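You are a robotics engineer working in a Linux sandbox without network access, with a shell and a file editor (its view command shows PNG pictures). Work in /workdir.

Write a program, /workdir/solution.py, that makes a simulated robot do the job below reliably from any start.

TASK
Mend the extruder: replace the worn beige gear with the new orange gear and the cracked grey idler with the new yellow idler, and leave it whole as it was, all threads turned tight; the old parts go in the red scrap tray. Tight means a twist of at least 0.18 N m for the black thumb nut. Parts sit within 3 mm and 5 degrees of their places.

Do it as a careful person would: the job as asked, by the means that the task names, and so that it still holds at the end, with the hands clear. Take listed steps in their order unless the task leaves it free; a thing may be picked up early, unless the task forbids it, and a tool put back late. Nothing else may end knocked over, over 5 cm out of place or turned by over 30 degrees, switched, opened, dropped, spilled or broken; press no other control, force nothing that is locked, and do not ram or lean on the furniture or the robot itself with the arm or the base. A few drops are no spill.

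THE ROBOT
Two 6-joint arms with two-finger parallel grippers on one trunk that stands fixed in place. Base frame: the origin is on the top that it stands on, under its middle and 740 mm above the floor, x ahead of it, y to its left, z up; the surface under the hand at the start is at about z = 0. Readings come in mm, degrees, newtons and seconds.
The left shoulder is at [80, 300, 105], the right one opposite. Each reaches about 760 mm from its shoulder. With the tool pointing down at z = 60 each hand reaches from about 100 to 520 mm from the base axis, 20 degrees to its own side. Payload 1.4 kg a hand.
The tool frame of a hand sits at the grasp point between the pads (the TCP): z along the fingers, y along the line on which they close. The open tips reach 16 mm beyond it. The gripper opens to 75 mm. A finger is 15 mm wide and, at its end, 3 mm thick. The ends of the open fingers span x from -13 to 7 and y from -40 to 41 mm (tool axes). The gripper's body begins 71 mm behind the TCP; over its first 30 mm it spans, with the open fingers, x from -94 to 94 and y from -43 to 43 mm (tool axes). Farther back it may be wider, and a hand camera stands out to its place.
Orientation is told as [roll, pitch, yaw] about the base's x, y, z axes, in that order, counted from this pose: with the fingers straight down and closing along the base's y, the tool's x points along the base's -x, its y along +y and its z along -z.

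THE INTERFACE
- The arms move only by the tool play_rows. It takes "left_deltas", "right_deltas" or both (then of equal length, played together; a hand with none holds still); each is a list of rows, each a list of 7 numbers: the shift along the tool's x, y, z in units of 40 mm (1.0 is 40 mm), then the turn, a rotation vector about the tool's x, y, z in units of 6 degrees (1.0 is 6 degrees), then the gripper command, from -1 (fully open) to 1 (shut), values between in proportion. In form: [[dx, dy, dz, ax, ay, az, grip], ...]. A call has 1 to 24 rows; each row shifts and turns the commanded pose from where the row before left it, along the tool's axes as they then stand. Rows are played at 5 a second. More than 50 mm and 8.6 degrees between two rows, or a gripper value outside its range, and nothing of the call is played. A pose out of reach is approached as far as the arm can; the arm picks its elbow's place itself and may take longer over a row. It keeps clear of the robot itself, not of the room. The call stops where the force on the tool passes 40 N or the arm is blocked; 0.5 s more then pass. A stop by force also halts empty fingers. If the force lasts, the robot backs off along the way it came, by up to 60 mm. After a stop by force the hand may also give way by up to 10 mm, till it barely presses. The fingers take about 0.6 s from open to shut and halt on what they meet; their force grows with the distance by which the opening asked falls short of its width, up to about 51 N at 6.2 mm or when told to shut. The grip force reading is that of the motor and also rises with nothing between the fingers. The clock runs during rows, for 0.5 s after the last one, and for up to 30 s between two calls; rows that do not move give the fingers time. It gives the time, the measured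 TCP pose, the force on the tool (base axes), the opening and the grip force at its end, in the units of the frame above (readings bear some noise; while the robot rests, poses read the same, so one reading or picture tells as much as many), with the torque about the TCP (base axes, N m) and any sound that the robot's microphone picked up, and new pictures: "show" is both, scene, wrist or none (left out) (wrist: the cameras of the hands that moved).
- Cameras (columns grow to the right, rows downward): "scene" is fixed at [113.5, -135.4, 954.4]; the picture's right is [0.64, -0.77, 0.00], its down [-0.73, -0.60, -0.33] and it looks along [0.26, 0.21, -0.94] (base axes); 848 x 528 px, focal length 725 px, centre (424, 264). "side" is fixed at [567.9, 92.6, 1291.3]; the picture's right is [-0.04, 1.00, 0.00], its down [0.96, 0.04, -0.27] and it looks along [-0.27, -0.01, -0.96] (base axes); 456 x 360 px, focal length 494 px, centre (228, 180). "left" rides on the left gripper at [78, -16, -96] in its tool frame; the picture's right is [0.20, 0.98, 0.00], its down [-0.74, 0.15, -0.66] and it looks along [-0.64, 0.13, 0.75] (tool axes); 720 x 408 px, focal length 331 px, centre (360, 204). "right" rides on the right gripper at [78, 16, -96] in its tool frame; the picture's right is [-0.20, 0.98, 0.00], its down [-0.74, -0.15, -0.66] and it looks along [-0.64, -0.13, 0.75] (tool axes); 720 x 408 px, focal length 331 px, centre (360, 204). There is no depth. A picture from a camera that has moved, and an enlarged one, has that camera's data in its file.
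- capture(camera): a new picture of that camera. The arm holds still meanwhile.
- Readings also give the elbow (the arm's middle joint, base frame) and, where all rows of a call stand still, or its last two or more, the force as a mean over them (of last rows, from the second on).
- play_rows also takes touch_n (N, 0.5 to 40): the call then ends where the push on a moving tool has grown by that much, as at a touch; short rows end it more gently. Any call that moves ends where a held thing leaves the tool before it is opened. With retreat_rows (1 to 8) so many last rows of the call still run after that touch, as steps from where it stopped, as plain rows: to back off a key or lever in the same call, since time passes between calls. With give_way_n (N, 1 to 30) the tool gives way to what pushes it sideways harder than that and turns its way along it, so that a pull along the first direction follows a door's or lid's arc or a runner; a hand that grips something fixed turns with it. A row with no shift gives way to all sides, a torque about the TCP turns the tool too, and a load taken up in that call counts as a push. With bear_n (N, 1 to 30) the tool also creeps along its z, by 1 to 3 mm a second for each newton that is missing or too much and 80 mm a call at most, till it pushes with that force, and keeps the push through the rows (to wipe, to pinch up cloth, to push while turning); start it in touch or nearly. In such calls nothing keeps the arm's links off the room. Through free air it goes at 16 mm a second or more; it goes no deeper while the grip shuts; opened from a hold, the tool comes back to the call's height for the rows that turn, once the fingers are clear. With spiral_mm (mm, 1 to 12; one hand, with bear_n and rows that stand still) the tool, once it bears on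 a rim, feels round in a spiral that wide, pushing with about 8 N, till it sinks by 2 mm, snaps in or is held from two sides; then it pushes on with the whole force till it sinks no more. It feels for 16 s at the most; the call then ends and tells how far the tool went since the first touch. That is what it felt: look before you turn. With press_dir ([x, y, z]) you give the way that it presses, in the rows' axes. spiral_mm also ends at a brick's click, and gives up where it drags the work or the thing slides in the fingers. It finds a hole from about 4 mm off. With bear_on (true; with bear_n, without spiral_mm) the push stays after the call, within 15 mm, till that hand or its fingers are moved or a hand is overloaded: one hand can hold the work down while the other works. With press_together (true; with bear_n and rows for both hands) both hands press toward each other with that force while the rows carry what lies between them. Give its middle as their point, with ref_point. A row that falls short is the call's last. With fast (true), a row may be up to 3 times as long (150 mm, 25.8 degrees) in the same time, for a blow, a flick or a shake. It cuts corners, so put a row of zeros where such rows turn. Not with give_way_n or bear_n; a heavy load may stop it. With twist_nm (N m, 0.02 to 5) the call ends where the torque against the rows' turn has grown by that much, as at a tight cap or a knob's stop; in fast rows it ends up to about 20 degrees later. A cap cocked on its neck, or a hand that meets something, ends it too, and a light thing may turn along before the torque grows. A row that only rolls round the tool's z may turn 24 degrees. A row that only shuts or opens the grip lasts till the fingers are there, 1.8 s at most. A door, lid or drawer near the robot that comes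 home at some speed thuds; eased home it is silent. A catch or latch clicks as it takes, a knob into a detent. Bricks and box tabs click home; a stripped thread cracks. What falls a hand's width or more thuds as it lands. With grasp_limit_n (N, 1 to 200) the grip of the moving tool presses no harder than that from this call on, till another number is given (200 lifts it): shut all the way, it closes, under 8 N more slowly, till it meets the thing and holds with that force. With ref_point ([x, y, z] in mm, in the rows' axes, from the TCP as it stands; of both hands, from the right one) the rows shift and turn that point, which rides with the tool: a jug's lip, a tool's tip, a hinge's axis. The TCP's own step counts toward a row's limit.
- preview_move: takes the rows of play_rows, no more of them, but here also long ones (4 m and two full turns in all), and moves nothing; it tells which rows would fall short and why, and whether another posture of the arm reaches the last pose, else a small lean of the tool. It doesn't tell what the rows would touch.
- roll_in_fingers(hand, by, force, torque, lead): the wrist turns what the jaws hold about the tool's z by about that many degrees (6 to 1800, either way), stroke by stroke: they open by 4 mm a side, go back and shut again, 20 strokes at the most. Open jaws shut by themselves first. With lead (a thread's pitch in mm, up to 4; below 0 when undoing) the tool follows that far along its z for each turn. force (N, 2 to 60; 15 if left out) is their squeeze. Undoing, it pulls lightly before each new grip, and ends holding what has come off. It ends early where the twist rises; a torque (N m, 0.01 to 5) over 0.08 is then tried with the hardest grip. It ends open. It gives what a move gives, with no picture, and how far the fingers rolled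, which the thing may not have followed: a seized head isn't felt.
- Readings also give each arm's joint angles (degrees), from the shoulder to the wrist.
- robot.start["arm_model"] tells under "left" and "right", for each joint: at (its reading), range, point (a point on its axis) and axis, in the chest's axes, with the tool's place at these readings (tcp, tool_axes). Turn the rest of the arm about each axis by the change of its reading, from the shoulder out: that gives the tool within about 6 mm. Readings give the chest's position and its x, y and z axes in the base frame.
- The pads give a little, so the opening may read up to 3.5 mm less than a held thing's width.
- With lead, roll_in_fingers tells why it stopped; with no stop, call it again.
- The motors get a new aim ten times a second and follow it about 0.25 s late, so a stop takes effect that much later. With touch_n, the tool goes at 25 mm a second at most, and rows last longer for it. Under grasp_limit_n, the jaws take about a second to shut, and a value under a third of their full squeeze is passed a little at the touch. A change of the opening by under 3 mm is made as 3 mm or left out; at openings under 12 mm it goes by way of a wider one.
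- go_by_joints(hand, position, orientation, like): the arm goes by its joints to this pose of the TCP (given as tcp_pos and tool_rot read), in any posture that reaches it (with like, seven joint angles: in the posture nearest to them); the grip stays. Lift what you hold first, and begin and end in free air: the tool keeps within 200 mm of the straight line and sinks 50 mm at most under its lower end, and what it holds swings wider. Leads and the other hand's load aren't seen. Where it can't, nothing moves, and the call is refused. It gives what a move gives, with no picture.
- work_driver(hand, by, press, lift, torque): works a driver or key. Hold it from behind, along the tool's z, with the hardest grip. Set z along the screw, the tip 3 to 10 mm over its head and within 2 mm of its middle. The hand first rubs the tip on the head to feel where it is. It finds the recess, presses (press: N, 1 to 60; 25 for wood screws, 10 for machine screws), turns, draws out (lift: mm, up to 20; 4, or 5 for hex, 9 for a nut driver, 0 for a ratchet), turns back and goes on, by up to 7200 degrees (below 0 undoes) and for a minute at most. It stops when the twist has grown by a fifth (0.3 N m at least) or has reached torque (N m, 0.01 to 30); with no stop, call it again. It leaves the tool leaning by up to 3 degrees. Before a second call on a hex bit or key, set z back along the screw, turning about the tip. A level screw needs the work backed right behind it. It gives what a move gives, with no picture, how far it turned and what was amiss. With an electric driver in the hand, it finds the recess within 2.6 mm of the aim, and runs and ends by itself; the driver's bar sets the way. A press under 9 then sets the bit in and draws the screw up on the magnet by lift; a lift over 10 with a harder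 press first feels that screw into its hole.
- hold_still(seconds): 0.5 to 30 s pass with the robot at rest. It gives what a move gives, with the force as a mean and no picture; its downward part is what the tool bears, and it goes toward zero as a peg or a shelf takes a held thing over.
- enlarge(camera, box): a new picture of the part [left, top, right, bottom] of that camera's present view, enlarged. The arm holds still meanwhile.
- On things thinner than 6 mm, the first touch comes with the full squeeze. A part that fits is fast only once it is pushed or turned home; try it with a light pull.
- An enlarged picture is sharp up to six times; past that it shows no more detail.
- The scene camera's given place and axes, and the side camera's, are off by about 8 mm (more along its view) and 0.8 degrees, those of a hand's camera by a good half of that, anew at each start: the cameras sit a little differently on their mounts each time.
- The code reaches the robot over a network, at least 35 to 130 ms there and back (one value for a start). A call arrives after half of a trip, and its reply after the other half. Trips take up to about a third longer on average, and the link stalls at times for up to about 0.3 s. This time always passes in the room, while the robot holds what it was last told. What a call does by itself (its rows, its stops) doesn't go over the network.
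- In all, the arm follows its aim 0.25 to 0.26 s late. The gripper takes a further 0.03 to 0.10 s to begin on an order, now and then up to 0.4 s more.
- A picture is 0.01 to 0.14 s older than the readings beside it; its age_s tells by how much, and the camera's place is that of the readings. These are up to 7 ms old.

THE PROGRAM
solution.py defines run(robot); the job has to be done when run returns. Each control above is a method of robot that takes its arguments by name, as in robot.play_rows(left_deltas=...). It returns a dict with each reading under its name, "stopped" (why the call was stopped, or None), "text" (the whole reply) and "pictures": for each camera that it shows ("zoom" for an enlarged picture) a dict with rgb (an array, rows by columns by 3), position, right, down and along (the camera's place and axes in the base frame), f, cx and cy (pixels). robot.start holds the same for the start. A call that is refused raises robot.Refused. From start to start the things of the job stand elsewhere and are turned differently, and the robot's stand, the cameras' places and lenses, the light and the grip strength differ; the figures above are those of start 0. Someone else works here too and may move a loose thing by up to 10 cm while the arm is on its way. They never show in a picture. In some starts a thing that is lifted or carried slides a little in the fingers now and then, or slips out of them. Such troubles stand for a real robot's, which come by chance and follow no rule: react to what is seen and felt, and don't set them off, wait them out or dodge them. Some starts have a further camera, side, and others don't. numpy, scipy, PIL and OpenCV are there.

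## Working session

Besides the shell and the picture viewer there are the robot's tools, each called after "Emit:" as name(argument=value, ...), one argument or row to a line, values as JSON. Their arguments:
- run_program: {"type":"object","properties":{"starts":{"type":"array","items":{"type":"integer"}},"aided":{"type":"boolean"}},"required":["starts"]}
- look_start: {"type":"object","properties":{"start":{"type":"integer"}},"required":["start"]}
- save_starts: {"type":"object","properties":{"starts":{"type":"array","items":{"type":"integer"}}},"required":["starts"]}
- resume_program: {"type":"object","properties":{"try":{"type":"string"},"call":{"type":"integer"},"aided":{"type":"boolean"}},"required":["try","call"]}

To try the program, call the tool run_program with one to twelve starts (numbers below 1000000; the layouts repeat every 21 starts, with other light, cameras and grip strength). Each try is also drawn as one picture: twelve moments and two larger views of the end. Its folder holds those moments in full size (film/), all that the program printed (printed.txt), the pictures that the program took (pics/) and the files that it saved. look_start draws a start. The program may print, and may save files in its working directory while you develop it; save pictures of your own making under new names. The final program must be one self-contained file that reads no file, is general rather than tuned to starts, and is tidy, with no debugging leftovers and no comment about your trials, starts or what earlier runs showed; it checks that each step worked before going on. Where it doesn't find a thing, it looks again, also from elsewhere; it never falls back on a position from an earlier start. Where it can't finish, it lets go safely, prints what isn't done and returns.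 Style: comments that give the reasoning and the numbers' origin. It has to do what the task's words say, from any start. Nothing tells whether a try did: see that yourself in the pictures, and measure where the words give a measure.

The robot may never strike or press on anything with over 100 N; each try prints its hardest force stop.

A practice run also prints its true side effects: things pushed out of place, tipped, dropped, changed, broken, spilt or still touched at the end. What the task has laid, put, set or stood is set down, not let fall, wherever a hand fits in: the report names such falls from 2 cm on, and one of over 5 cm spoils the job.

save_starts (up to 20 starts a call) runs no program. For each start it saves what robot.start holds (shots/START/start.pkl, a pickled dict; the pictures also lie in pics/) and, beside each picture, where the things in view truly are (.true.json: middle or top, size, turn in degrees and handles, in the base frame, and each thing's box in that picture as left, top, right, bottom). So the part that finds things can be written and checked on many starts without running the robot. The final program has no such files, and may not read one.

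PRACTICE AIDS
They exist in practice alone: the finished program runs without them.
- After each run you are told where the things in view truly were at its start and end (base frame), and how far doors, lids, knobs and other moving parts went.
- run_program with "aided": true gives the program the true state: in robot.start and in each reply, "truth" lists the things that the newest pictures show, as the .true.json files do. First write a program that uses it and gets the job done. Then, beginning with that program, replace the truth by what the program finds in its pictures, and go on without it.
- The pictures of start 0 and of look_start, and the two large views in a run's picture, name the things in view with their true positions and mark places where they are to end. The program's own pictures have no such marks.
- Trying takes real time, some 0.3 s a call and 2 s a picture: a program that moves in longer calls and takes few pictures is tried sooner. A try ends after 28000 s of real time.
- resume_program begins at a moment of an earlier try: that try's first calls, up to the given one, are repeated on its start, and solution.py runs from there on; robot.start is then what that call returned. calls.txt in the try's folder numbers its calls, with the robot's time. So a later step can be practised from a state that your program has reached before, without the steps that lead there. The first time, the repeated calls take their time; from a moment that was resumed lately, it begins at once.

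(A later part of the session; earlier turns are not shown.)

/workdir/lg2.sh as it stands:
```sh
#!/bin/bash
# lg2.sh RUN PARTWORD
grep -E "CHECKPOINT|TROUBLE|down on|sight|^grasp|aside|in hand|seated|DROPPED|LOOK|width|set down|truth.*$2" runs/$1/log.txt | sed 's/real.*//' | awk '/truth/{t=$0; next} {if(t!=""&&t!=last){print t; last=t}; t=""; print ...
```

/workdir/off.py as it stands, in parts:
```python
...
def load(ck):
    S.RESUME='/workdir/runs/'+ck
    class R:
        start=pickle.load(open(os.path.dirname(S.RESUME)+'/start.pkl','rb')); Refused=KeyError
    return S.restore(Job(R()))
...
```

Emit:
run_program(
  starts=[1072,2073,3074,4075,5076,6077,17078,28079,39080,140081,551082,962083],
)

```text
start 1072: the program ran to its end; ended at 905 s after 553 calls; force stops 0; side effects: none; picture: runs/044_start1072/film.png
truly, at the start (base frame, mm): orange gear middle [411.0, 230.0, 19.0], turned 24.0 degrees; yellow idler middle [378.0, 127.0, 6.0], turned 62.0 degrees; extruder cover middle [280.0, 120.0, 84.0], turned -90.0 degrees; black thumb nut middle [280.0, 130.0, 94.0], turned -90.0 degrees; worn beige gear middle [280.0, 130.0, 67.0], turned -90.0 degrees; cracked grey idler middle [280.0, 155.0, 73.0], turned -90.0 degrees; red scrap tray top [295.0, -28.0, 4.0], turned -90.0 degrees; fan bridge middle [425.0, -330.0, 23.0], turned -90.0 degrees; bridge rest middle [425.0, -330.0, 6.0], turned -90.0 degrees; spares board middle [312.0, 252.0, 11.0], turned -91.0 degrees; stepper driver middle [340.0, -178.0, 18.0], turned -90.0 degrees; controller leaflet middle [579.0, -330.0, 133.0], turned -90.0 degrees; stepper driver middle [290.0, -178.0, 18.0], turned -90.0 degrees; stepper driver middle [340.0, -126.0, 18.0], turned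 -90.0 degrees; driver holder middle [290.0, -152.0, 6.0], turned -90.0 degrees; stepper driver middle [290.0, -126.0, 18.0], turned -90.0 degrees
truly, at the end (base frame, mm): orange gear middle [280.0, 130.0, 67.0], turned -58.0 degrees; yellow idler middle [280.0, 155.0, 73.0], turned -90.0 degrees; extruder cover middle [280.0, 120.0, 84.0], turned -90.0 degrees; black thumb nut middle [280.0, 130.0, 94.0], turned -152.0 degrees; worn beige gear middle [255.0, -37.0, 16.0], turned -95.0 degrees; cracked grey idler middle [319.0, -27.0, 10.0], turned -91.0 degrees; red scrap tray top [295.0, -28.0, 4.0], turned -90.0 degrees; fan bridge middle [425.0, -330.0, 23.0], turned -90.0 degrees; bridge rest middle [425.0, -330.0, 6.0], turned -90.0 degrees; stepper driver middle [340.0, -178.0, 18.0], turned -90.0 degrees; controller leaflet middle [579.0, -330.0, 133.0], turned -90.0 degrees; stepper driver middle [290.0, -178.0, 18.0], turned -90.0 degrees; stepper driver middle [340.0, -126.0, 18.0], turned -90.0 degrees; driver holder middle [290.0, -152.0, 6.0], turned -90.0 degrees; stepper driver middle [290.0, -126.0, 18.0], turned -90.0 degrees; steel thumb nut middle [235.0, -178.0, 13.0], turned -90.0 degrees
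truly, parts that move: motor pinion turns from 0 (shut) to 360 (open) degrees: 0 at the start, -0.1 to 0 on the way, -0.1 at the end
Trouble: the arm was stopped (out of reach)
Done.

start 2073: the program ran to its end; ended at 864 s after 515 calls; force stops 0; side effects: none; picture: runs/044_start2073/film.png
truly, at the start (base frame, mm): orange gear middle [140.0, 513.0, 21.0], turned 155.0 degrees; yellow idler middle [375.0, 331.0, 6.0], turned -174.0 degrees; extruder cover middle [280.0, 320.0, 84.0], turned -90.0 degrees; black thumb nut middle [280.0, 330.0, 94.0], turned -90.0 degrees; worn beige gear middle [280.0, 330.0, 67.0], turned -90.0 degrees; cracked grey idler middle [280.0, 355.0, 73.0], turned -90.0 degrees; red scrap tray top [295.0, 172.0, 4.0], turned -90.0 degrees; black terminal plug middle [354.0, -308.0, 18.0], turned -90.0 degrees; motor pinion middle [280.0, 295.0, 60.0], turned to 0.0 degrees (shut 0.0, open 360.0); green terminal plug middle [312.0, -282.0, 18.0], turned -90.0 degrees; orange terminal plug middle [312.0, -334.0, 18.0], turned -90.0 degrees; plug holder middle [290.0, -308.0, 8.0], turned -90.0 degrees; grey relay middle [268.0, -282.0, 23.0], turned -90.0 degrees; memory stick middle [268.0, -334.0, 28.0], turned -90.0 degrees; red scrap tray middle [295.0, 172.0, 12.0], turned -90.0 degrees; fan bridge middle [425.0, -130.0, 23.0], turned -90.0 degrees
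truly, at the end (base frame, mm): orange gear middle [280.0, 330.0, 67.0], turned -35.0 degrees; yellow idler middle [280.0, 355.0, 73.0], turned -90.0 degrees; extruder cover middle [280.0, 320.0, 84.0], turned -90.0 degrees; black thumb nut middle [280.0, 330.0, 95.0], turned -167.0 degrees; worn beige gear middle [244.0, 173.0, 16.0], turned -6.0 degrees; cracked grey idler middle [315.0, 178.0, 10.0], turned -91.0 degrees; red scrap tray top [295.0, 172.0, 4.0], turned -90.0 degrees; black terminal plug middle [354.0, -308.0, 18.0], turned -90.0 degrees; green terminal plug middle [312.0, -282.0, 18.0], turned -90.0 degrees; orange terminal plug middle [312.0, -334.0, 18.0], turned -90.0 degrees; plug holder middle [290.0, -308.0, 8.0], turned -90.0 degrees; grey relay middle [268.0, -282.0, 23.0], turned -90.0 degrees; memory stick middle [268.0, -334.0, 28.0], turned -90.0 degrees; fan bridge middle [425.0, -130.0, 23.0], turned -90.0 degrees; red fuse middle [228.0, -282.0, 16.0], turned -90.0 degrees; blue fuse middle [228.0, -334.0, 16.0], turned -90.0 degrees
truly, parts that move: motor pinion turns from 0 (shut) to 360 (open) degrees: 0 at the start, -2.5 to 0 on the way, -2.5 at the end
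Done.

start 3074: the program ran to its end; ended at 852 s after 516 calls; force stops 0; side effects: none; picture: runs/044_start3074/film.png
truly, at the start (base frame, mm): orange gear middle [252.0, 313.0, 17.0], turned 34.0 degrees; yellow idler middle [177.0, 200.0, 16.0], turned -65.0 degrees; extruder cover middle [230.0, 70.0, 84.0], turned -90.0 degrees; black thumb nut middle [230.0, 80.0, 94.0], turned -90.0 degrees; worn beige gear middle [230.0, 80.0, 67.0], turned -90.0 degrees; cracked grey idler middle [230.0, 105.0, 73.0], turned -90.0 degrees; red scrap tray top [245.0, -78.0, 4.0], turned -90.0 degrees; fan bridge middle [375.0, -380.0, 23.0], turned -90.0 degrees; bridge rest middle [375.0, -380.0, 6.0], turned -90.0 degrees; controller leaflet middle [529.0, -380.0, 133.0], turned -90.0 degrees; stepper driver middle [290.0, -228.0, 18.0], turned -90.0 degrees; stepper driver middle [290.0, -176.0, 18.0], turned -90.0 degrees; extruder leaflet middle [529.0, 145.0, 133.0], turned -86.0 degrees; stepper driver middle [240.0, -228.0, 18.0], turned -90.0 degrees; spares board middle [225.0, 236.0, 11.0], turned -78.0 degrees; driver holder middle [240.0, -202.0, 6.0], turned -90.0 degrees
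truly, at the end (base frame, mm): orange gear middle [230.0, 80.0, 67.0], turned -69.0 degrees; yellow idler middle [230.0, 105.0, 73.0], turned -90.0 degrees; extruder cover middle [230.0, 70.0, 84.0], turned -90.0 degrees; black thumb nut middle [230.0, 80.0, 95.0], turned -157.0 degrees; worn beige gear middle [204.0, -81.0, 16.0], turned -84.0 degrees; cracked grey idler middle [275.0, -85.0, 10.0], turned -90.0 degrees; red scrap tray top [245.0, -78.0, 4.0], turned -90.0 degrees; fan bridge middle [375.0, -380.0, 23.0], turned -90.0 degrees; bridge rest middle [375.0, -380.0, 6.0], turned -90.0 degrees; controller leaflet middle [529.0, -380.0, 133.0], turned -90.0 degrees; stepper driver middle [290.0, -228.0, 18.0], turned -90.0 degrees; stepper driver middle [290.0, -176.0, 18.0], turned -90.0 degrees; stepper driver middle [240.0, -228.0, 18.0], turned -90.0 degrees; driver holder middle [240.0, -202.0, 6.0], turned -90.0 degrees; stepper driver middle [240.0, -176.0, 18.0], turned -90.0 degrees; motor pinion middle [230.0, 45.0, 60.0], turned to 0.0 degrees (shut 0.0, open 360.0)
truly, parts that move: motor pinion turns from 0 (shut) to 360 (open) degrees: 0 at the start, 0 to 0 on the way, 0 at the end
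Done.

start 4075: the program ran to its end; ended at 833 s after 517 calls; force stops 0; side effects: none; picture: runs/044_start4075/film.png
truly, at the start (base frame, mm): orange gear middle [411.0, 230.0, 19.0], turned 24.0 degrees; yellow idler middle [378.0, 127.0, 6.0], turned 62.0 degrees; extruder cover middle [280.0, 120.0, 84.0], turned -90.0 degrees; black thumb nut middle [280.0, 130.0, 94.0], turned -90.0 degrees; worn beige gear middle [280.0, 130.0, 67.0], turned -90.0 degrees; cracked grey idler middle [280.0, 155.0, 73.0], turned -90.0 degrees; red scrap tray top [295.0, -28.0, 4.0], turned -90.0 degrees; fan bridge middle [425.0, -330.0, 23.0], turned -90.0 degrees; bridge rest middle [425.0, -330.0, 6.0], turned -90.0 degrees; spares board middle [312.0, 252.0, 11.0], turned -91.0 degrees; stepper driver middle [340.0, -178.0, 18.0], turned -90.0 degrees; controller leaflet middle [579.0, -330.0, 133.0], turned -90.0 degrees; stepper driver middle [290.0, -178.0, 18.0], turned -90.0 degrees; stepper driver middle [340.0, -126.0, 18.0], turned -90.0 degrees; driver holder middle [290.0, -152.0, 6.0], turned -90.0 degrees; stepper driver middle [290.0, -126.0, 18.0], turned -90.0 degrees
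truly, at the end (base frame, mm): orange gear middle [280.0, 130.0, 67.0], turned 69.0 degrees; yellow idler middle [280.0, 155.0, 73.0], turned -90.0 degrees; extruder cover middle [280.0, 120.0, 84.0], turned -90.0 degrees; black thumb nut middle [280.0, 130.0, 95.0], turned -111.0 degrees; worn beige gear middle [254.0, -36.0, 16.0], turned -95.0 degrees; cracked grey idler middle [317.0, -21.0, 10.0], turned -91.0 degrees; red scrap tray top [295.0, -28.0, 4.0], turned -90.0 degrees; fan bridge middle [425.0, -330.0, 23.0], turned -90.0 degrees; bridge rest middle [425.0, -330.0, 6.0], turned -90.0 degrees; stepper driver middle [340.0, -178.0, 18.0], turned -90.0 degrees; controller leaflet middle [579.0, -330.0, 133.0], turned -90.0 degrees; stepper driver middle [290.0, -178.0, 18.0], turned -90.0 degrees; stepper driver middle [340.0, -126.0, 18.0], turned -90.0 degrees; driver holder middle [290.0, -152.0, 6.0], turned -90.0 degrees; motor pinion middle [280.0, 95.0, 60.0], turned to 0.0 degrees (shut 0.0, open 360.0); stepper driver middle [290.0, -126.0, 18.0], turned -90.0 degrees
truly, parts that move: motor pinion turns from 0 (shut) to 360 (open) degrees: 0 at the start, 0 to 0 on the way, 0 at the end
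Done.

start 5076: the program ran to its end; ended at 895 s after 538 calls; force stops 0; side effects: none; picture: runs/044_start5076/film.png
truly, at the start (base frame, mm): orange gear middle [140.0, 513.0, 21.0], turned 155.0 degrees; yellow idler middle [375.0, 331.0, 6.0], turned -174.0 degrees; extruder cover middle [280.0, 320.0, 84.0], turned -90.0 degrees; black thumb nut middle [280.0, 330.0, 94.0], turned -90.0 degrees; worn beige gear middle [280.0, 330.0, 67.0], turned -90.0 degrees; cracked grey idler middle [280.0, 355.0, 73.0], turned -90.0 degrees; red scrap tray top [295.0, 172.0, 4.0], turned -90.0 degrees; black terminal plug middle [354.0, -308.0, 18.0], turned -90.0 degrees; motor pinion middle [280.0, 295.0, 60.0], turned to 0.0 degrees (shut 0.0, open 360.0); green terminal plug middle [312.0, -282.0, 18.0], turned -90.0 degrees; orange terminal plug middle [312.0, -334.0, 18.0], turned -90.0 degrees; plug holder middle [290.0, -308.0, 8.0], turned -90.0 degrees; grey relay middle [268.0, -282.0, 23.0], turned -90.0 degrees; memory stick middle [268.0, -334.0, 28.0], turned -90.0 degrees; red scrap tray middle [295.0, 172.0, 12.0], turned -90.0 degrees; fan bridge middle [425.0, -130.0, 23.0], turned -90.0 degrees
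truly, at the end (base frame, mm): orange gear middle [280.0, 330.0, 67.0], turned -28.0 degrees; yellow idler middle [280.0, 355.0, 73.0], turned -90.0 degrees; extruder cover middle [280.0, 320.0, 84.0], turned -90.0 degrees; black thumb nut middle [280.0, 330.0, 95.0], turned -167.0 degrees; worn beige gear middle [244.0, 171.0, 16.0], turned -5.0 degrees; cracked grey idler middle [315.0, 163.0, 10.0], turned -90.0 degrees; red scrap tray top [295.0, 172.0, 4.0], turned -90.0 degrees; black terminal plug middle [354.0, -308.0, 18.0], turned -90.0 degrees; green terminal plug middle [312.0, -282.0, 18.0], turned -90.0 degrees; orange terminal plug middle [312.0, -334.0, 18.0], turned -90.0 degrees; plug holder middle [290.0, -308.0, 8.0], turned -90.0 degrees; grey relay middle [268.0, -282.0, 23.0], turned -90.0 degrees; memory stick middle [268.0, -334.0, 28.0], turned -90.0 degrees; fan bridge middle [425.0, -130.0, 23.0], turned -90.0 degrees; red fuse middle [228.0, -282.0, 16.0], turned -90.0 degrees; blue fuse middle [228.0, -334.0, 16.0], turned -90.0 degrees
truly, parts that move: motor pinion turns from 0 (shut) to 360 (open) degrees: 0 at the start, 0 to 0.3 on the way, 0.3 at the end
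Trouble: it slipped out of the fingers
Done.

start 6077: the program ran to its end; ended at 835 s after 515 calls; force stops 0; side effects: none; picture: runs/044_start6077/film.png
truly, at the start (base frame, mm): orange gear middle [252.0, 313.0, 17.0], turned 34.0 degrees; yellow idler middle [177.0, 200.0, 16.0], turned -65.0 degrees; extruder cover middle [230.0, 70.0, 84.0], turned -90.0 degrees; black thumb nut middle [230.0, 80.0, 94.0], turned -90.0 degrees; worn beige gear middle [230.0, 80.0, 67.0], turned -90.0 degrees; cracked grey idler middle [230.0, 105.0, 73.0], turned -90.0 degrees; red scrap tray top [245.0, -78.0, 4.0], turned -90.0 degrees; fan bridge middle [375.0, -380.0, 23.0], turned -90.0 degrees; bridge rest middle [375.0, -380.0, 6.0], turned -90.0 degrees; controller leaflet middle [529.0, -380.0, 133.0], turned -90.0 degrees; stepper driver middle [290.0, -228.0, 18.0], turned -90.0 degrees; stepper driver middle [290.0, -176.0, 18.0], turned -90.0 degrees; extruder leaflet middle [529.0, 145.0, 133.0], turned -86.0 degrees; stepper driver middle [240.0, -228.0, 18.0], turned -90.0 degrees; spares board middle [225.0, 236.0, 11.0], turned -78.0 degrees; driver holder middle [240.0, -202.0, 6.0], turned -90.0 degrees
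truly, at the end (base frame, mm): orange gear middle [230.0, 80.0, 67.0], turned -81.0 degrees; yellow idler middle [230.0, 105.0, 73.0], turned -90.0 degrees; extruder cover middle [230.0, 70.0, 84.0], turned -89.0 degrees; black thumb nut middle [230.0, 80.0, 94.0], turned 139.0 degrees; worn beige gear middle [205.0, -83.0, 16.0], turned -174.0 degrees; cracked grey idler middle [270.0, -80.0, 10.0], turned -89.0 degrees; red scrap tray top [245.0, -78.0, 4.0], turned -90.0 degrees; fan bridge middle [375.0, -380.0, 23.0], turned -90.0 degrees; bridge rest middle [375.0, -380.0, 6.0], turned -90.0 degrees; controller leaflet middle [529.0, -380.0, 133.0], turned -90.0 degrees; stepper driver middle [290.0, -228.0, 18.0], turned -90.0 degrees; stepper driver middle [290.0, -176.0, 18.0], turned -90.0 degrees; stepper driver middle [240.0, -228.0, 18.0], turned -90.0 degrees; motor pinion middle [230.0, 45.0, 60.0], turned to 0.8 degrees (shut 0.0, open 360.0); driver holder middle [240.0, -202.0, 6.0], turned -90.0 degrees; stepper driver middle [240.0, -176.0, 18.0], turned -90.0 degrees
truly, parts that move: motor pinion turns from 0 (shut) to 360 (open) degrees: 0 at the start, 0 to 0.8 on the way, 0.8 at the end
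Done.

start 17078: the program ran to its end; ended at 857 s after 516 calls; force stops 0; side effects: none; picture: runs/044_start17078/film.png
truly, at the start (base frame, mm): orange gear middle [237.0, 359.0, 21.0], turned 38.0 degrees; yellow idler middle [199.0, 130.0, 6.0], turned 175.0 degrees; extruder cover middle [280.0, 120.0, 84.0], turned -90.0 degrees; black thumb nut middle [280.0, 130.0, 94.0], turned -90.0 degrees; worn beige gear middle [280.0, 130.0, 67.0], turned -90.0 degrees; cracked grey idler middle [280.0, 155.0, 73.0], turned -90.0 degrees; red scrap tray top [295.0, -28.0, 4.0], turned -90.0 degrees; fan bridge middle [425.0, -330.0, 23.0], turned -90.0 degrees; bridge rest middle [425.0, -330.0, 6.0], turned -90.0 degrees; spares board middle [304.0, 317.0, 11.0], turned -102.0 degrees; stepper driver middle [340.0, -178.0, 18.0], turned -90.0 degrees; controller leaflet middle [579.0, -330.0, 133.0], turned -90.0 degrees; stepper driver middle [290.0, -178.0, 18.0], turned -90.0 degrees; stepper driver middle [340.0, -126.0, 18.0], turned -90.0 degrees; driver holder middle [290.0, -152.0, 6.0], turned -90.0 degrees; stepper driver middle [290.0, -126.0, 18.0], turned -90.0 degrees
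truly, at the end (base frame, mm): orange gear middle [280.0, 130.0, 67.0], turned -123.0 degrees; yellow idler middle [280.0, 155.0, 73.0], turned -90.0 degrees; extruder cover middle [280.0, 120.0, 84.0], turned -90.0 degrees; black thumb nut middle [280.0, 130.0, 94.0], turned 150.0 degrees; worn beige gear middle [256.0, -20.0, 16.0], turned -5.0 degrees; cracked grey idler middle [319.0, -36.0, 10.0], turned -91.0 degrees; red scrap tray top [295.0, -28.0, 4.0], turned -90.0 degrees; fan bridge middle [425.0, -330.0, 23.0], turned -90.0 degrees; bridge rest middle [425.0, -330.0, 6.0], turned -90.0 degrees; stepper driver middle [340.0, -178.0, 18.0], turned -90.0 degrees; controller leaflet middle [579.0, -330.0, 133.0], turned -90.0 degrees; stepper driver middle [290.0, -178.0, 18.0], turned -90.0 degrees; stepper driver middle [340.0, -126.0, 18.0], turned -90.0 degrees; motor pinion middle [280.0, 95.0, 60.0], turned to 0.0 degrees (shut 0.0, open 360.0); driver holder middle [290.0, -152.0, 6.0], turned -90.0 degrees; stepper driver middle [290.0, -126.0, 18.0], turned -90.0 degrees
truly, parts that move: motor pinion turns from 0 (shut) to 360 (open) degrees: 0 at the start, 0 to 0 on the way, 0 at the end
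Done.

start 28079: the program ran to its end; ended at 828 s after 508 calls; force stops 0; side effects: none; picture: runs/044_start28079/film.png
truly, at the start (base frame, mm): orange gear middle [385.0, 367.0, 12.0], turned 142.0 degrees; yellow idler middle [167.0, 200.0, 6.0], turned 19.0 degrees; extruder cover middle [280.0, 120.0, 84.0], turned -90.0 degrees; black thumb nut middle [280.0, 130.0, 94.0], turned -90.0 degrees; worn beige gear middle [280.0, 130.0, 67.0], turned -90.0 degrees; cracked grey idler middle [280.0, 155.0, 73.0], turned -90.0 degrees; red scrap tray top [295.0, -28.0, 4.0], turned -90.0 degrees; fan bridge middle [425.0, -330.0, 23.0], turned -90.0 degrees; bridge rest middle [425.0, -330.0, 6.0], turned -90.0 degrees; spares board middle [295.0, 280.0, 11.0], turned -90.0 degrees; stepper driver middle [340.0, -178.0, 18.0], turned -90.0 degrees; controller leaflet middle [579.0, -330.0, 133.0], turned -90.0 degrees; stepper driver middle [290.0, -178.0, 18.0], turned -90.0 degrees; stepper driver middle [340.0, -126.0, 18.0], turned -90.0 degrees; driver holder middle [290.0, -152.0, 6.0], turned -90.0 degrees; stepper driver middle [290.0, -126.0, 18.0], turned -90.0 degrees
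truly, at the end (base frame, mm): orange gear middle [280.0, 130.0, 67.0], turned 132.0 degrees; yellow idler middle [280.0, 155.0, 73.0], turned -90.0 degrees; extruder cover middle [281.0, 120.0, 84.0], turned -89.0 degrees; black thumb nut middle [280.0, 130.0, 95.0], turned -138.0 degrees; worn beige gear middle [254.0, -36.0, 16.0], turned -95.0 degrees; cracked grey idler middle [319.0, -20.0, 10.0], turned -90.0 degrees; red scrap tray top [295.0, -28.0, 4.0], turned -90.0 degrees; fan bridge middle [425.0, -330.0, 23.0], turned -90.0 degrees; bridge rest middle [425.0, -330.0, 6.0], turned -90.0 degrees; stepper driver middle [340.0, -178.0, 18.0], turned -90.0 degrees; controller leaflet middle [579.0, -330.0, 133.0], turned -90.0 degrees; stepper driver middle [290.0, -178.0, 18.0], turned -90.0 degrees; stepper driver middle [340.0, -126.0, 18.0], turned -90.0 degrees; driver holder middle [290.0, -152.0, 6.0], turned -90.0 degrees; motor pinion middle [280.0, 95.0, 60.0], turned to 0.0 degrees (shut 0.0, open 360.0); stepper driver middle [290.0, -126.0, 18.0], turned -90.0 degrees
truly, parts that move: motor pinion turns from 0 (shut) to 360 (open) degrees: 0 at the start, 0 to 0 on the way, 0 at the end
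Done.

start 39080: the program ran to its end; ended at 885 s after 539 calls; force stops 0; side effects: none; picture: runs/044_start39080/film.png
truly, at the start (base frame, mm): orange gear middle [326.0, 324.0, 19.0], turned 16.0 degrees; yellow idler middle [135.0, 151.0, 6.0], turned -153.0 degrees; extruder cover middle [280.0, 120.0, 84.0], turned -90.0 degrees; black thumb nut middle [280.0, 130.0, 94.0], turned -90.0 degrees; worn beige gear middle [280.0, 130.0, 67.0], turned -90.0 degrees; cracked grey idler middle [280.0, 155.0, 73.0], turned -90.0 degrees; red scrap tray top [295.0, -28.0, 4.0], turned -90.0 degrees; fan bridge middle [425.0, -330.0, 23.0], turned -90.0 degrees; bridge rest middle [425.0, -330.0, 6.0], turned -90.0 degrees; spares board middle [292.0, 270.0, 11.0], turned -89.0 degrees; stepper driver middle [340.0, -178.0, 18.0], turned -90.0 degrees; controller leaflet middle [579.0, -330.0, 133.0], turned -90.0 degrees; stepper driver middle [290.0, -178.0, 18.0], turned -90.0 degrees; stepper driver middle [340.0, -126.0, 18.0], turned -90.0 degrees; driver holder middle [290.0, -152.0, 6.0], turned -90.0 degrees; extruder leaflet middle [568.0, 159.0, 133.0], turned -74.0 degrees
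truly, at the end (base frame, mm): orange gear middle [280.0, 130.0, 67.0], turned -79.0 degrees; yellow idler middle [280.0, 155.0, 73.0], turned -90.0 degrees; extruder cover middle [280.0, 120.0, 84.0], turned -90.0 degrees; black thumb nut middle [280.0, 130.0, 94.0], turned -134.0 degrees; worn beige gear middle [254.0, -37.0, 16.0], turned -174.0 degrees; cracked grey idler middle [318.0, -20.0, 10.0], turned -90.0 degrees; red scrap tray top [295.0, -28.0, 4.0], turned -90.0 degrees; fan bridge middle [425.0, -330.0, 23.0], turned -90.0 degrees; bridge rest middle [425.0, -330.0, 6.0], turned -90.0 degrees; stepper driver middle [340.0, -178.0, 18.0], turned -90.0 degrees; controller leaflet middle [579.0, -330.0, 133.0], turned -90.0 degrees; stepper driver middle [290.0, -178.0, 18.0], turned -90.0 degrees; stepper driver middle [340.0, -126.0, 18.0], turned -90.0 degrees; driver holder middle [290.0, -152.0, 6.0], turned -90.0 degrees; motor pinion middle [280.0, 95.0, 60.0], turned to 0.0 degrees (shut 0.0, open 360.0); stepper driver middle [290.0, -126.0, 18.0], turned -90.0 degrees
truly, parts that move: motor pinion turns from 0 (shut) to 360 (open) degrees: 0 at the start, 0 to 0 on the way, 0 at the end
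Trouble: it slipped out of the fingers
Done.

start 140081: the program ran to its end; ended at 898 s after 535 calls; force stops 0; side effects: none; picture: runs/044_start140081/film.png
truly, at the start (base frame, mm): orange gear middle [184.0, 184.0, 12.0], turned 14.0 degrees; yellow idler middle [365.0, 323.0, 11.0], turned 44.0 degrees; extruder cover middle [280.0, 120.0, 84.0], turned -90.0 degrees; black thumb nut middle [280.0, 130.0, 94.0], turned -90.0 degrees; worn beige gear middle [280.0, 130.0, 67.0], turned -90.0 degrees; cracked grey idler middle [280.0, 155.0, 73.0], turned -90.0 degrees; red scrap tray top [295.0, -28.0, 4.0], turned -90.0 degrees; fan bridge middle [425.0, -330.0, 23.0], turned -90.0 degrees; bridge rest middle [425.0, -330.0, 6.0], turned -90.0 degrees; stepper driver middle [340.0, -178.0, 18.0], turned -90.0 degrees; controller leaflet middle [579.0, -330.0, 133.0], turned -90.0 degrees; spares board middle [256.0, 317.0, 11.0], turned -87.0 degrees; stepper driver middle [290.0, -178.0, 18.0], turned -90.0 degrees; stepper driver middle [340.0, -126.0, 18.0], turned -90.0 degrees; driver holder middle [290.0, -152.0, 6.0], turned -90.0 degrees; extruder leaflet middle [603.0, 218.0, 133.0], turned -87.0 degrees
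truly, at the end (base frame, mm): orange gear middle [280.0, 130.0, 67.0], turned 15.0 degrees; yellow idler middle [280.0, 155.0, 73.0], turned -90.0 degrees; extruder cover middle [280.0, 120.0, 84.0], turned -90.0 degrees; black thumb nut middle [280.0, 130.0, 95.0], turned -121.0 degrees; worn beige gear middle [252.0, -36.0, 16.0], turned -96.0 degrees; cracked grey idler middle [318.0, -20.0, 10.0], turned -90.0 degrees; red scrap tray top [295.0, -28.0, 4.0], turned -90.0 degrees; fan bridge middle [425.0, -330.0, 23.0], turned -90.0 degrees; bridge rest middle [425.0, -330.0, 6.0], turned -90.0 degrees; stepper driver middle [340.0, -178.0, 18.0], turned -90.0 degrees; controller leaflet middle [579.0, -330.0, 133.0], turned -90.0 degrees; stepper driver middle [290.0, -178.0, 18.0], turned -90.0 degrees; stepper driver middle [340.0, -126.0, 18.0], turned -90.0 degrees; driver holder middle [290.0, -152.0, 6.0], turned -90.0 degrees; motor pinion middle [280.0, 95.0, 60.0], turned to 0.2 degrees (shut 0.0, open 360.0); stepper driver middle [290.0, -126.0, 18.0], turned -90.0 degrees
truly, parts that move: motor pinion turns from 0 (shut) to 360 (open) degrees: 0 at the start, 0 to 0.2 on the way, 0.2 at the end
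Trouble: it slipped out of the fingers
Done.

start 551082: the program ran to its end; ended at 1096 s after 668 calls; force stops 0; side effects: none; picture: runs/044_start551082/film.png
truly, at the start (base frame, mm): orange gear middle [329.0, 250.0, 24.0], turned 66.0 degrees; yellow idler middle [376.0, 65.0, 6.0], turned 178.0 degrees; extruder cover middle [280.0, 70.0, 84.0], turned -90.0 degrees; black thumb nut middle [280.0, 80.0, 94.0], turned -90.0 degrees; worn beige gear middle [280.0, 80.0, 67.0], turned -90.0 degrees; cracked grey idler middle [280.0, 105.0, 73.0], turned -90.0 degrees; red scrap tray top [295.0, -78.0, 4.0], turned -90.0 degrees; stepper driver middle [340.0, -228.0, 18.0], turned -90.0 degrees; fan bridge middle [425.0, -380.0, 23.0], turned -90.0 degrees; bridge rest middle [425.0, -380.0, 6.0], turned -90.0 degrees; stepper driver middle [290.0, -228.0, 18.0], turned -90.0 degrees; spares board middle [291.0, 244.0, 11.0], turned -95.0 degrees; stepper driver middle [340.0, -176.0, 18.0], turned -90.0 degrees; driver holder middle [290.0, -202.0, 6.0], turned -90.0 degrees; stepper driver middle [290.0, -176.0, 18.0], turned -90.0 degrees; controller leaflet middle [579.0, -380.0, 133.0], turned -90.0 degrees
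truly, at the end (base frame, mm): orange gear middle [280.0, 80.0, 67.0], turned -26.0 degrees; yellow idler middle [280.0, 105.0, 73.0], turned -90.0 degrees; extruder cover middle [280.0, 70.0, 84.0], turned -90.0 degrees; black thumb nut middle [280.0, 80.0, 95.0], turned -10.0 degrees; worn beige gear middle [256.0, -85.0, 16.0], turned -96.0 degrees; cracked grey idler middle [319.0, -70.0, 10.0], turned -92.0 degrees; red scrap tray top [295.0, -78.0, 4.0], turned -90.0 degrees; stepper driver middle [340.0, -228.0, 18.0], turned -90.0 degrees; fan bridge middle [425.0, -380.0, 23.0], turned -90.0 degrees; bridge rest middle [425.0, -380.0, 6.0], turned -90.0 degrees; stepper driver middle [290.0, -228.0, 18.0], turned -90.0 degrees; stepper driver middle [340.0, -176.0, 18.0], turned -90.0 degrees; driver holder middle [290.0, -202.0, 6.0], turned -90.0 degrees; stepper driver middle [290.0, -176.0, 18.0], turned -90.0 degrees; controller leaflet middle [579.0, -380.0, 133.0], turned -90.0 degrees; steel thumb nut middle [235.0, -228.0, 13.0], turned -90.0 degrees
truly, parts that move: motor pinion turns from 0 (shut) to 360 (open) degrees: 0 at the start, 0 to 0 on the way, 0 at the end
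Trouble: it slipped out of the fingers
Done.

start 962083: the program ran to its end; ended at 910 s after 549 calls; force stops 0; side effects: none; picture: runs/044_start962083/film.png
truly, at the start (base frame, mm): orange gear middle [148.0, 130.0, 12.0], turned -5.0 degrees; yellow idler middle [420.0, 172.0, 6.0], turned 68.0 degrees; extruder cover middle [280.0, 120.0, 84.0], turned -90.0 degrees; black thumb nut middle [280.0, 130.0, 94.0], turned -90.0 degrees; worn beige gear middle [280.0, 130.0, 67.0], turned -90.0 degrees; cracked grey idler middle [280.0, 155.0, 73.0], turned -90.0 degrees; red scrap tray top [295.0, -28.0, 4.0], turned -90.0 degrees; fan bridge middle [425.0, -330.0, 23.0], turned -90.0 degrees; bridge rest middle [425.0, -330.0, 6.0], turned -90.0 degrees; stepper driver middle [340.0, -178.0, 18.0], turned -90.0 degrees; controller leaflet middle [579.0, -330.0, 133.0], turned -90.0 degrees; stepper driver middle [290.0, -178.0, 18.0], turned -90.0 degrees; stepper driver middle [340.0, -126.0, 18.0], turned -90.0 degrees; extruder leaflet middle [596.0, 214.0, 133.0], turned -85.0 degrees; spares board middle [226.0, 247.0, 11.0], turned -63.0 degrees; driver holder middle [290.0, -152.0, 6.0], turned -90.0 degrees
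truly, at the end (base frame, mm): orange gear middle [280.0, 130.0, 67.0], turned -37.0 degrees; yellow idler middle [280.0, 155.0, 73.0], turned -90.0 degrees; extruder cover middle [280.0, 120.0, 84.0], turned -90.0 degrees; black thumb nut middle [280.0, 130.0, 95.0], turned -159.0 degrees; worn beige gear middle [256.0, -36.0, 16.0], turned 5.0 degrees; cracked grey idler middle [321.0, -23.0, 10.0], turned -88.0 degrees; red scrap tray top [295.0, -28.0, 4.0], turned -90.0 degrees; fan bridge middle [425.0, -330.0, 23.0], turned -90.0 degrees; bridge rest middle [425.0, -330.0, 6.0], turned -90.0 degrees; stepper driver middle [340.0, -178.0, 18.0], turned -90.0 degrees; controller leaflet middle [579.0, -330.0, 133.0], turned -90.0 degrees; stepper driver middle [290.0, -178.0, 18.0], turned -90.0 degrees; stepper driver middle [340.0, -126.0, 18.0], turned -90.0 degrees; driver holder middle [290.0, -152.0, 6.0], turned -90.0 degrees; motor pinion middle [280.0, 95.0, 60.0], turned to 0.0 degrees (shut 0.0, open 360.0); stepper driver middle [290.0, -126.0, 18.0], turned -90.0 degrees
truly, parts that move: motor pinion turns from 0 (shut) to 360 (open) degrees: 0 at the start, 0 to 0 on the way, 0 at the end
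Trouble: it slipped out of the fingers
Done.
```

```bash
cd /workdir; grep -n -B12 -A4 TROUBLE runs/044_start1072/log.txt | cut -c1-330; echo ------; ./lg2.sh 044_start551082 xxx | grep -v LOOK | tail -48; tail -32 runs/044_start551082/log.txt | cut -c1-200
```

```text
773-  wind -59.61 0.19 94.82 23.10
774-  play 3 [-0.17  1.48 -1.66  0.86  0.12  6.04] [2.5, -4.5, 3.7] 0.21 23.10 None 
775-  wind -61.93 0.21 94.92 23.10
776-  play 3 [-0.15  1.55 -1.71  0.91  0.15  6.17] [2.2, -3.8, 2.0] 0.27 23.10 None 
777-  wind -64.65 0.27 94.93 23.10
778-  play 3 [-0.14  1.52 -1.68  0.84  0.13  6.37] [3.6, -4.1, 2.3] 0.26 23.10 None 
779-  wind -67.31 0.26 94.94 23.10
780-  play 3 [-0.08  1.43 -1.58  0.77  0.11  6.23] [2.9, -3.2, 3.5] 0.37 23.10 None 
781-  wind -70.33 0.37 94.96 23.10
782-  play 3 [-0.1   1.43 -1.58  0.72  0.07  6.61] [3.7, -4.3, 3.4] 0.35 23.10 None 
783-  wind -72.86 0.35 94.98 23.10
784-  play 2 [-0.19  1.46 -1.61  0.82  0.04  6.62] [0.0, -0.3, 1.0] 0.02 44.10 None left hand out of reach, approached as far as the arm can: row 1 (row 1: the arm can't take that pose from this posture; short by 0.0 mm and 3.0 degrees)
785:TROUBLE the arm was stopped (out of reach) 
786-CHECKPOINT call 526 t 863.70 stack ['new gear', 'new idler', 'cover', 'thumb nut'] held None real 926.78
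787-  play 4 [-0.02 -0.08  0.74 -0.66  0.   -0.12] [-2.8, 3.4, -3.3] 0.00 44.10 None 
788-  resync [-0.09 -0.07  0.73 -0.34  0.01 -0.08] None 
789-  play 29 [  2.22   1.59  -1.33   0.47  -0.15 -22.58] [3.6, -2.3, 2.1] -0.04 44.10 None 
------
CHECKPOINT call 336 t 549.80 stack ['new gear', 'new idler'] held None 
down on cover 0.87 [116.3   94.58   1.45] [-40.29   0.35]
grasp cover 0.00 [ 0.   9.  17.5] lean 0.00 tool 0.00
  width 27.40
  in hand cover 0.78 [-10.27  -0.07  17.28] [ 0.44 -0.61  0.11]
CHECKPOINT call 360 t 586.00 stack ['new gear', 'new idler'] held cover 
  in hand cover 0.71 [-10.12  -0.24  17.03] [ 0.5  -0.77  0.07]
  in hand cover 0.74 [-10.33  -0.13  17.29] [ 0.66 -0.9   0.16]
  in hand cover 0.75 [-10.28  -0.09  17.42] [ 0.48 -0.64  0.07]
  in hand cover 0.75 [-10.28  -0.13  17.27] [ 0.7  -0.85  0.18]
  seated cover [ 0.02 -0.1  -0.02 -0.23  0.07  0.02]
CHECKPOINT call 393 t 640.40 stack ['new gear', 'new idler', 'cover'] held None 
down on thumb nut 0.92 [169.53  40.41   1.7 ] [1.59 1.26]
grasp thumb nut 0.19 [ 0.  0. 19.] lean 0.00 tool 0.00
  width 24.40
TROUBLE it slipped out of the fingers 
CHECKPOINT call 418 t 675.80 stack ['new gear', 'new idler', 'cover'] held thumb nut 
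down on thumb nut 0.75 [196.68  22.51  11.65] [-157.32  178.44]
down on, closer 0.88 [196.68  23.29  12.89] 177.32
grasp thumb nut 105.17 [ 0.   -8.95 -4.67] lean 142.50 tool 37.50
  width 22.90
  in hand thumb nut 0.79 [-4.66  0.17 10.62] [  -0.23 -143.25   -0.69]
CHECKPOINT call 452 t 723.40 stack ['new gear', 'new idler', 'cover'] held thumb nut 
aside thumb nut 56.58 [127.12  76.04  14.76] 161.34 tilt 99.99 tool 43.25 11962
  set down 3.52 1.53
  set down 6.33 0.22
CHECKPOINT call 470 t 747.60 stack ['new gear', 'new idler', 'cover'] held None 
down on thumb nut 0.83 [127.35  81.79  13.41] [-18.89  88.82]
down on, closer 0.95 [126.76  81.46  15.45] 89.65
grasp thumb nut 39.13 [ 0. 12.  7.] lean 90.00 tool 15.57
  width 24.40
  in hand thumb nut 0.74 [ 5.69  0.38 13.11] [-0.17 90.61  0.17]
CHECKPOINT call 497 t 787.20 stack ['new gear', 'new idler', 'cover'] held thumb nut 
aside thumb nut 18.85 [168.43  14.32   6.15] 19.84 tilt 45.00 tool 45.61 11450
  set down 6.35 4.35
CHECKPOINT call 507 t 804.20 stack ['new gear', 'new idler', 'cover'] held None 
down on thumb nut 0.91 [167.99  15.32   1.83] [-83.38   5.24]
down on, closer 0.91 [166.86  15.23   4.37] 8.12
grasp thumb nut 1.39 [ 0. -0. 19.] lean 0.00 tool 8.12
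  width 24.80
  in hand thumb nut 0.90 [ 0.54  0.06 20.33] [0.26 0.91 0.  ]
CHECKPOINT call 537 t 844.30 stack ['new gear', 'new idler', 'cover'] held thumb nut 
  in hand thumb nut 0.92 [ 0.47  0.04 20.4 ] [ 0.78  0.76 -0.  ]
  seated thumb nut [ 0.15 -0.35  5.54  0.56 -0.5  -0.  ]
CHECKPOINT call 551 t 864.20 stack ['new gear', 'new idler', 'cover', 'thumb nut'] held None 
  seated thumb nut [ 0.14  0.5   5.06 -0.54  0.27 -0.  ]
  seated thumb nut [ 0.37  0.13 -0.68 -0.36  0.55  0.  ]
CHECKPOINT call 665 t 1088.50 stack ['new gear', 'new idler', 'cover', 'thumb nut'] held None 
  play 2 [ 0.13 -0.41 -0.48 -0.01  0.08  0.33] [1.8, -3.6, 2.1] 0.05 44.00 None 
  play 4 [ 0.14 -0.82  1.12 -0.5   0.39 -1.03] [-4.5, 4.9, -3.1] -0.05 44.00 None 
  play 11 [ 0.27  0.83 -0.46  0.41  0.46 -1.63] [4.5, -5.3, 2.4] -0.05 44.00 None 
  resync [ 0.3   0.8  -0.44  0.29  0.46 -0.39] None 
  play 15 [-0.54 -0.49 -0.55  0.29 -0.6  -0.49] [1.6, -0.7, 2.0] 0.00 44.00 None 
  play 5 [-0.5  -0.4   0.69 -0.83 -0.53 -0.45] [0.3, 1.4, -0.5] -0.03 44.00 None 
  at nut -0.32 [-0.95  0.34  2.83 -0.64 -0.24 -0.24]
  play 2 [-0.41 -0.35  0.51 -0.65 -0.24 -0.16] [-2.2, 3.3, 0.0] 0.02 24.10 None 
  play 23 [-16.21   1.42  -1.29  -0.16   0.27 197.39] [3.2, -1.7, 2.0] -0.11 23.30 stopped in row 3 (left hand): the torque grew by the amount asked; the commanded pose is now the measured one stopped
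  play 3 [ 0.01 -0.54  0.66 -0.03 -0.02  3.7 ] [1.3, 0.1, 1.2] 0.24 23.30 None 
  wind 95.22 0.24 90.47 23.30
  play 3 [ 0.06 -0.92  1.1  -0.07 -0.    5.76] [-3.6, 1.9, 0.4] 0.44 23.30 None 
  wind 94.27 0.44 90.46 23.30
  play 3 [-0.03 -1.24  1.49 -0.51  0.05  5.67] [-3.9, 1.0, 0.5] 0.51 23.30 None 
  wind 91.21 0.51 90.37 23.30
  play 2 [-0.   -0.77  0.92 -0.51  0.05  2.5 ] [0.4, -0.1, 0.0] 0.07 23.30 None 
  play 2 [-0.04 -0.83  0.85  0.83 -0.06  2.15] [0.2, -0.2, 1.8] 0.02 44.00 None 
  play 8 [-0.09 -0.73  1.85 -0.98 -0.05  2.21] [-1.7, 1.3, -1.4] 0.02 44.00 None 
  play 2 [-0.1  -0.74  1.86 -0.98 -0.05  2.2 ] [-1.1, 0.5, -2.2] -0.02 44.00 None 
  play 11 [-0.67 -1.52  0.2  -0.07 -0.6   1.59] [0.6, 0.7, 2.9] -0.02 44.00 None 
  miss [-1.2  -0.12  0.86  0.19 -0.07 -2.45]
LOOK 69 t 1088.50 tcp [280.42  80.63 133.44]
  fit 69 extruder q 0.76 n 1212 match 0.93 area 22872 [-0.12 -0.1   0.02 -0.37 -0.16 -0.13]
  learn [ 0.12  0.1  -0.02  0.37  0.16  0.13] -> [ 0.06 -0.03 -0.42  0.77  0.99  0.91  0.48 -0.01] [278.49  79.65   0.31]
  fit 69 thumb nut q 0.86 n 192 match 0.99 area 2052 [ 0.48  0.25 -0.85 -0.21  0.56 -0.  ]
  fit 69 thumb nut q 0.87 n 192 match 0.99 area 2056 [ 0.43  0.17 -4.68 -0.36  0.55  0.  ]
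  fit 69 thumb nut q 0.34 n 192 match 0.78 area 2436 [ 0.51  0.08  0.74  0.08  0.   -0.  ]
  seated thumb nut [ 0.37  0.13 -0.68 -0.36  0.55  0.  ]
CHECKPOINT call 665 t 1088.50 stack ['new gear', 'new idler', 'cover', 'thumb nut'] held None real 1181.28
  play 3 [-0.54 -1.51  1.76 -0.94 -0.6   1.71] [-4.0, 4.0, -2.3] -0.04 44.00 None 
  resync [-0.32 -0.45  0.62 -0.26 -0.4   0.92] None 
  play 20 [-0.38  0.29 -0.53 -0.55 -0.81  0.59] [2.2, -1.0, 3.2] 0.03 44.00 None 
```

```bash
cd /workdir && grep -E "wind|at nut|TROUBLE|seated thumb|torque grew" runs/044_start1072/log.txt | tail -32 | cut -c1-160; sed -n 745,760p runs/044_start1072/log.txt | cut -c1-200; python3 - <<'EOF'
import glob,re
for f in sorted(glob.glob('runs/04[124]_start*/log.txt')+glob.glob('runs/03[56]_start*/log.txt')+glob.glob('runs/02[478]_start*/log.txt')):
    L=open(f).read().split('\n')
    w=[l.split() for l in L if l.startswith('  wind')]
    if len(w)>7: print(f.split('/')[1],[float(x[2]) for x in w], w[-1][3:], )
EOF
```

```text
  at nut 3.28 [-0.61 -0.05 -0.72  0.14 -0.06  0.2 ]
  at nut 2.72 [ 1.17 -0.07 -2.01  0.33  0.03  0.01]
  at nut 2.15 [-1.08 -0.53 -1.41  0.44  0.02  0.11]
  at nut 1.59 [ 0.64  0.28 -1.1   0.24  0.03  0.41]
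  at nut 1.03 [-0.87 -0.51 -0.7   0.34 -0.07  0.11]
  at nut 0.46 [ 0.93 -0.44 -1.58  0.34  0.03  0.31]
  at nut -0.10 [-0.65 -0.47 -2.11  0.24 -0.07  0.21]
  play 23 [ -3.18   8.35 -11.12   2.02  -0.39  60.7 ] [-1.4, 3.5, -0.8] -0.37 23.10 stopped in row 17 (left hand): the torque grew by the amount asked; the comm
  wind -37.46 -0.04 94.80 23.10
  wind -37.84 0.21 94.80 23.10
  wind -39.59 0.39 94.68 22.80
  wind -41.77 0.41 94.75 23.10
  wind -46.36 0.05 94.73 23.10
  wind -49.02 0.09 94.72 23.10
  wind -51.39 0.16 94.72 23.10
  wind -54.09 0.14 94.71 23.10
  wind -56.72 0.18 94.81 23.10
  wind -59.61 0.19 94.82 23.10
  wind -61.93 0.21 94.92 23.10
  wind -64.65 0.27 94.93 23.10
  wind -67.31 0.26 94.94 23.10
  wind -70.33 0.37 94.96 23.10
  wind -72.86 0.35 94.98 23.10
TROUBLE the arm was stopped (out of reach) 
  seated thumb nut [ 0.14  0.27 -0.68 -0.64 -0.34 -0.  ]
  at nut -0.68 [ 0.19 -0.57 -1.64  0.43  0.14  0.29]
  play 23 [-18.02   1.18  -2.9    0.56   0.23 184.69] [4.5, 0.5, 2.6] -0.39 22.80 stopped in row 3 (left hand): the torque grew by the amount asked; the command
  wind 86.63 0.06 94.38 22.80
  wind 86.03 0.31 94.28 22.80
  wind 84.04 0.48 94.16 22.80
  wind 81.13 0.52 94.14 23.10
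  seated thumb nut [ 0.07 -0.11 -0.19 -0.49  0.27 -0.  ]
  play 23 [ 0.11 -0.4  -1.45  1.68  0.45  2.21] [-0.2, -1.8, 6.3] 0.05 24.30 None 
  play 2 [ 0.17 -0.46 -1.43  1.8   0.56  1.88] [0.0, -0.1, -0.1] -0.01 44.10 None 
  play 4 [ 0.02 -0.85  1.27 -0.61  0.6  -1.05] [-3.4, 4.3, -4.0] -0.06 44.10 None 
  play 11 [ 0.17  0.76 -0.71  0.16  0.58 -1.57] [3.8, -2.6, 3.2] -0.04 44.10 None 
  resync [ 0.2   0.77 -0.57  0.16  0.65 -0.43] None 
  play 15 [-0.43 -0.59 -1.06  0.79 -0.44 -0.69] [0.8, 1.3, 2.2] -0.04 44.10 None 
  at nut -0.10 [-0.65 -0.47 -2.11  0.24 -0.07  0.21]
  play 2 [-0.39 -0.57 -1.    0.84 -0.37 -0.55] [0.6, 2.9, 6.7] -0.07 23.40 None 
  play 23 [ -3.18   8.35 -11.12   2.02  -0.39  60.7 ] [-1.4, 3.5, -0.8] -0.37 23.10 stopped in row 17 (left hand): the torque grew by the amount asked; the commanded pose is now the measured one stopp
  play 3 [-0.17  0.29 -0.4   0.05  0.08  3.03] [-1.3, 1.0, 0.3] -0.04 23.10 None 
  wind -37.46 -0.04 94.80 23.10
  play 3 [-0.36  0.61 -0.78  0.1   0.09  5.34] [-0.3, -0.3, -0.6] 0.21 23.10 None 
  wind -37.84 0.21 94.80 23.10
  play 3 [-0.41  0.9  -1.07  0.22  0.1   6.29] [2.0, -2.5, 1.8] 0.39 22.80 None 
  wind -39.59 0.39 94.68 22.80
  play 3 [-0.39  1.3  -1.49  0.58  0.18  6.81] [2.5, -3.7, 2.8] 0.41 23.10 None 
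027_start8 [0.04, 0.09, 0.08, 0.12, 0.11, 0.17, 0.2, 0.22, 0.24, 0.3, 0.3, 0.35, 0.39, 0.42, 0.45, -0.04, 0.36, 0.57] ['95.02', '23.20']
041_start42 [0.09, 0.25, 0.41, 0.41, 0.42, 0.46, 0.48, 0.52] ['90.94', '23.10']
041_start44 [-0.02, 0.24, 0.49, 0.5, 0.5, 0.45, 0.33, 0.24, 0.16, 0.09, 0.14, 0.33, 0.53] ['92.76', '23.00']
041_start47 [0.0, 0.24, 0.42, 0.45, 0.38, 0.29, 0.23, 0.13, 0.02, 0.14, 0.42, 0.52] ['92.86', '22.90']
044_start1072 [-0.04, 0.21, 0.39, 0.41, 0.05, 0.09, 0.16, 0.14, 0.18, 0.19, 0.21, 0.27, 0.26, 0.37, 0.35, 0.06, 0.31, 0.48, 0.52] ['94.14', '23.10']
044_start551082 [0.09, 0.08, 0.11, 0.05, 0.06, 0.08, 0.08, 0.07, 0.08, 0.09, 0.08, 0.07, 0.06, 0.09, 0.05, 0.24, 0.44, 0.51] ['90.37', '23.30']
```

```bash
cd /workdir && cat > t26.py <<'EOF'
import glob,re,pickle,os,numpy as np
np.set_printoptions(suppress=True,precision=0)
for f in sorted(glob.glob('runs/04[124]_start*/log.txt')+glob.glob('runs/03[56]_start*/log.txt')+glob.glob('runs/02[478]_start*/log.txt')):
    L=open(f).read().split('\n')
    for i,l in enumerate(L):
        if l.startswith('TROUBLE it slipped'):
            ck=[x for x in L[i:] if x.startswith('CHECKPOINT')][0]; n=int(ck.split()[2])
            d=pickle.load(open(os.path.dirname(f)+f'/ck{n}.pkl','rb'))
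            nxt=[x for x in L[i:] if x.startswith(('down on','  seated'))][:1]
            print(f.split('/')[1],d['held'],len(d['stack']),'tcp rel',d['arm']['command'][:3,3]-d['bench']['extruder'][:3,3],'|',nxt[0][:75] if nxt else '')
EOF
python3 t26.py
```

```text
027_start10 old idler 1 tcp rel [ 26.  54. 245.] |   seated old gear [-0.01 -0.14 -0.16 -0.09  0.14 -5.32]
027_start11 cover 2 tcp rel [  3.   2. 154.] |   seated old idler [-0.07 -0.01  0.14 -0.54 -0.45  0.24]
035_start39 cover 2 tcp rel [-113.   39.  107.] | down on cover 0.33 [102.27 117.85   1.18] [23.73  2.65]Traceback (most recent call last):
  File "/workdir/t26.py", line 8, in <module>
    d=pickle.load(open(os.path.dirname(f)+f'/ck{n}.pkl','rb'))
                  ~~~~^^^^^^^^^^^^^^^^^^^^^^^^^^^^^^^^^^^^^^^
FileNotFoundError: [Errno 2] No such file or directory: 'runs/036_start25/ck386.pkl'
```

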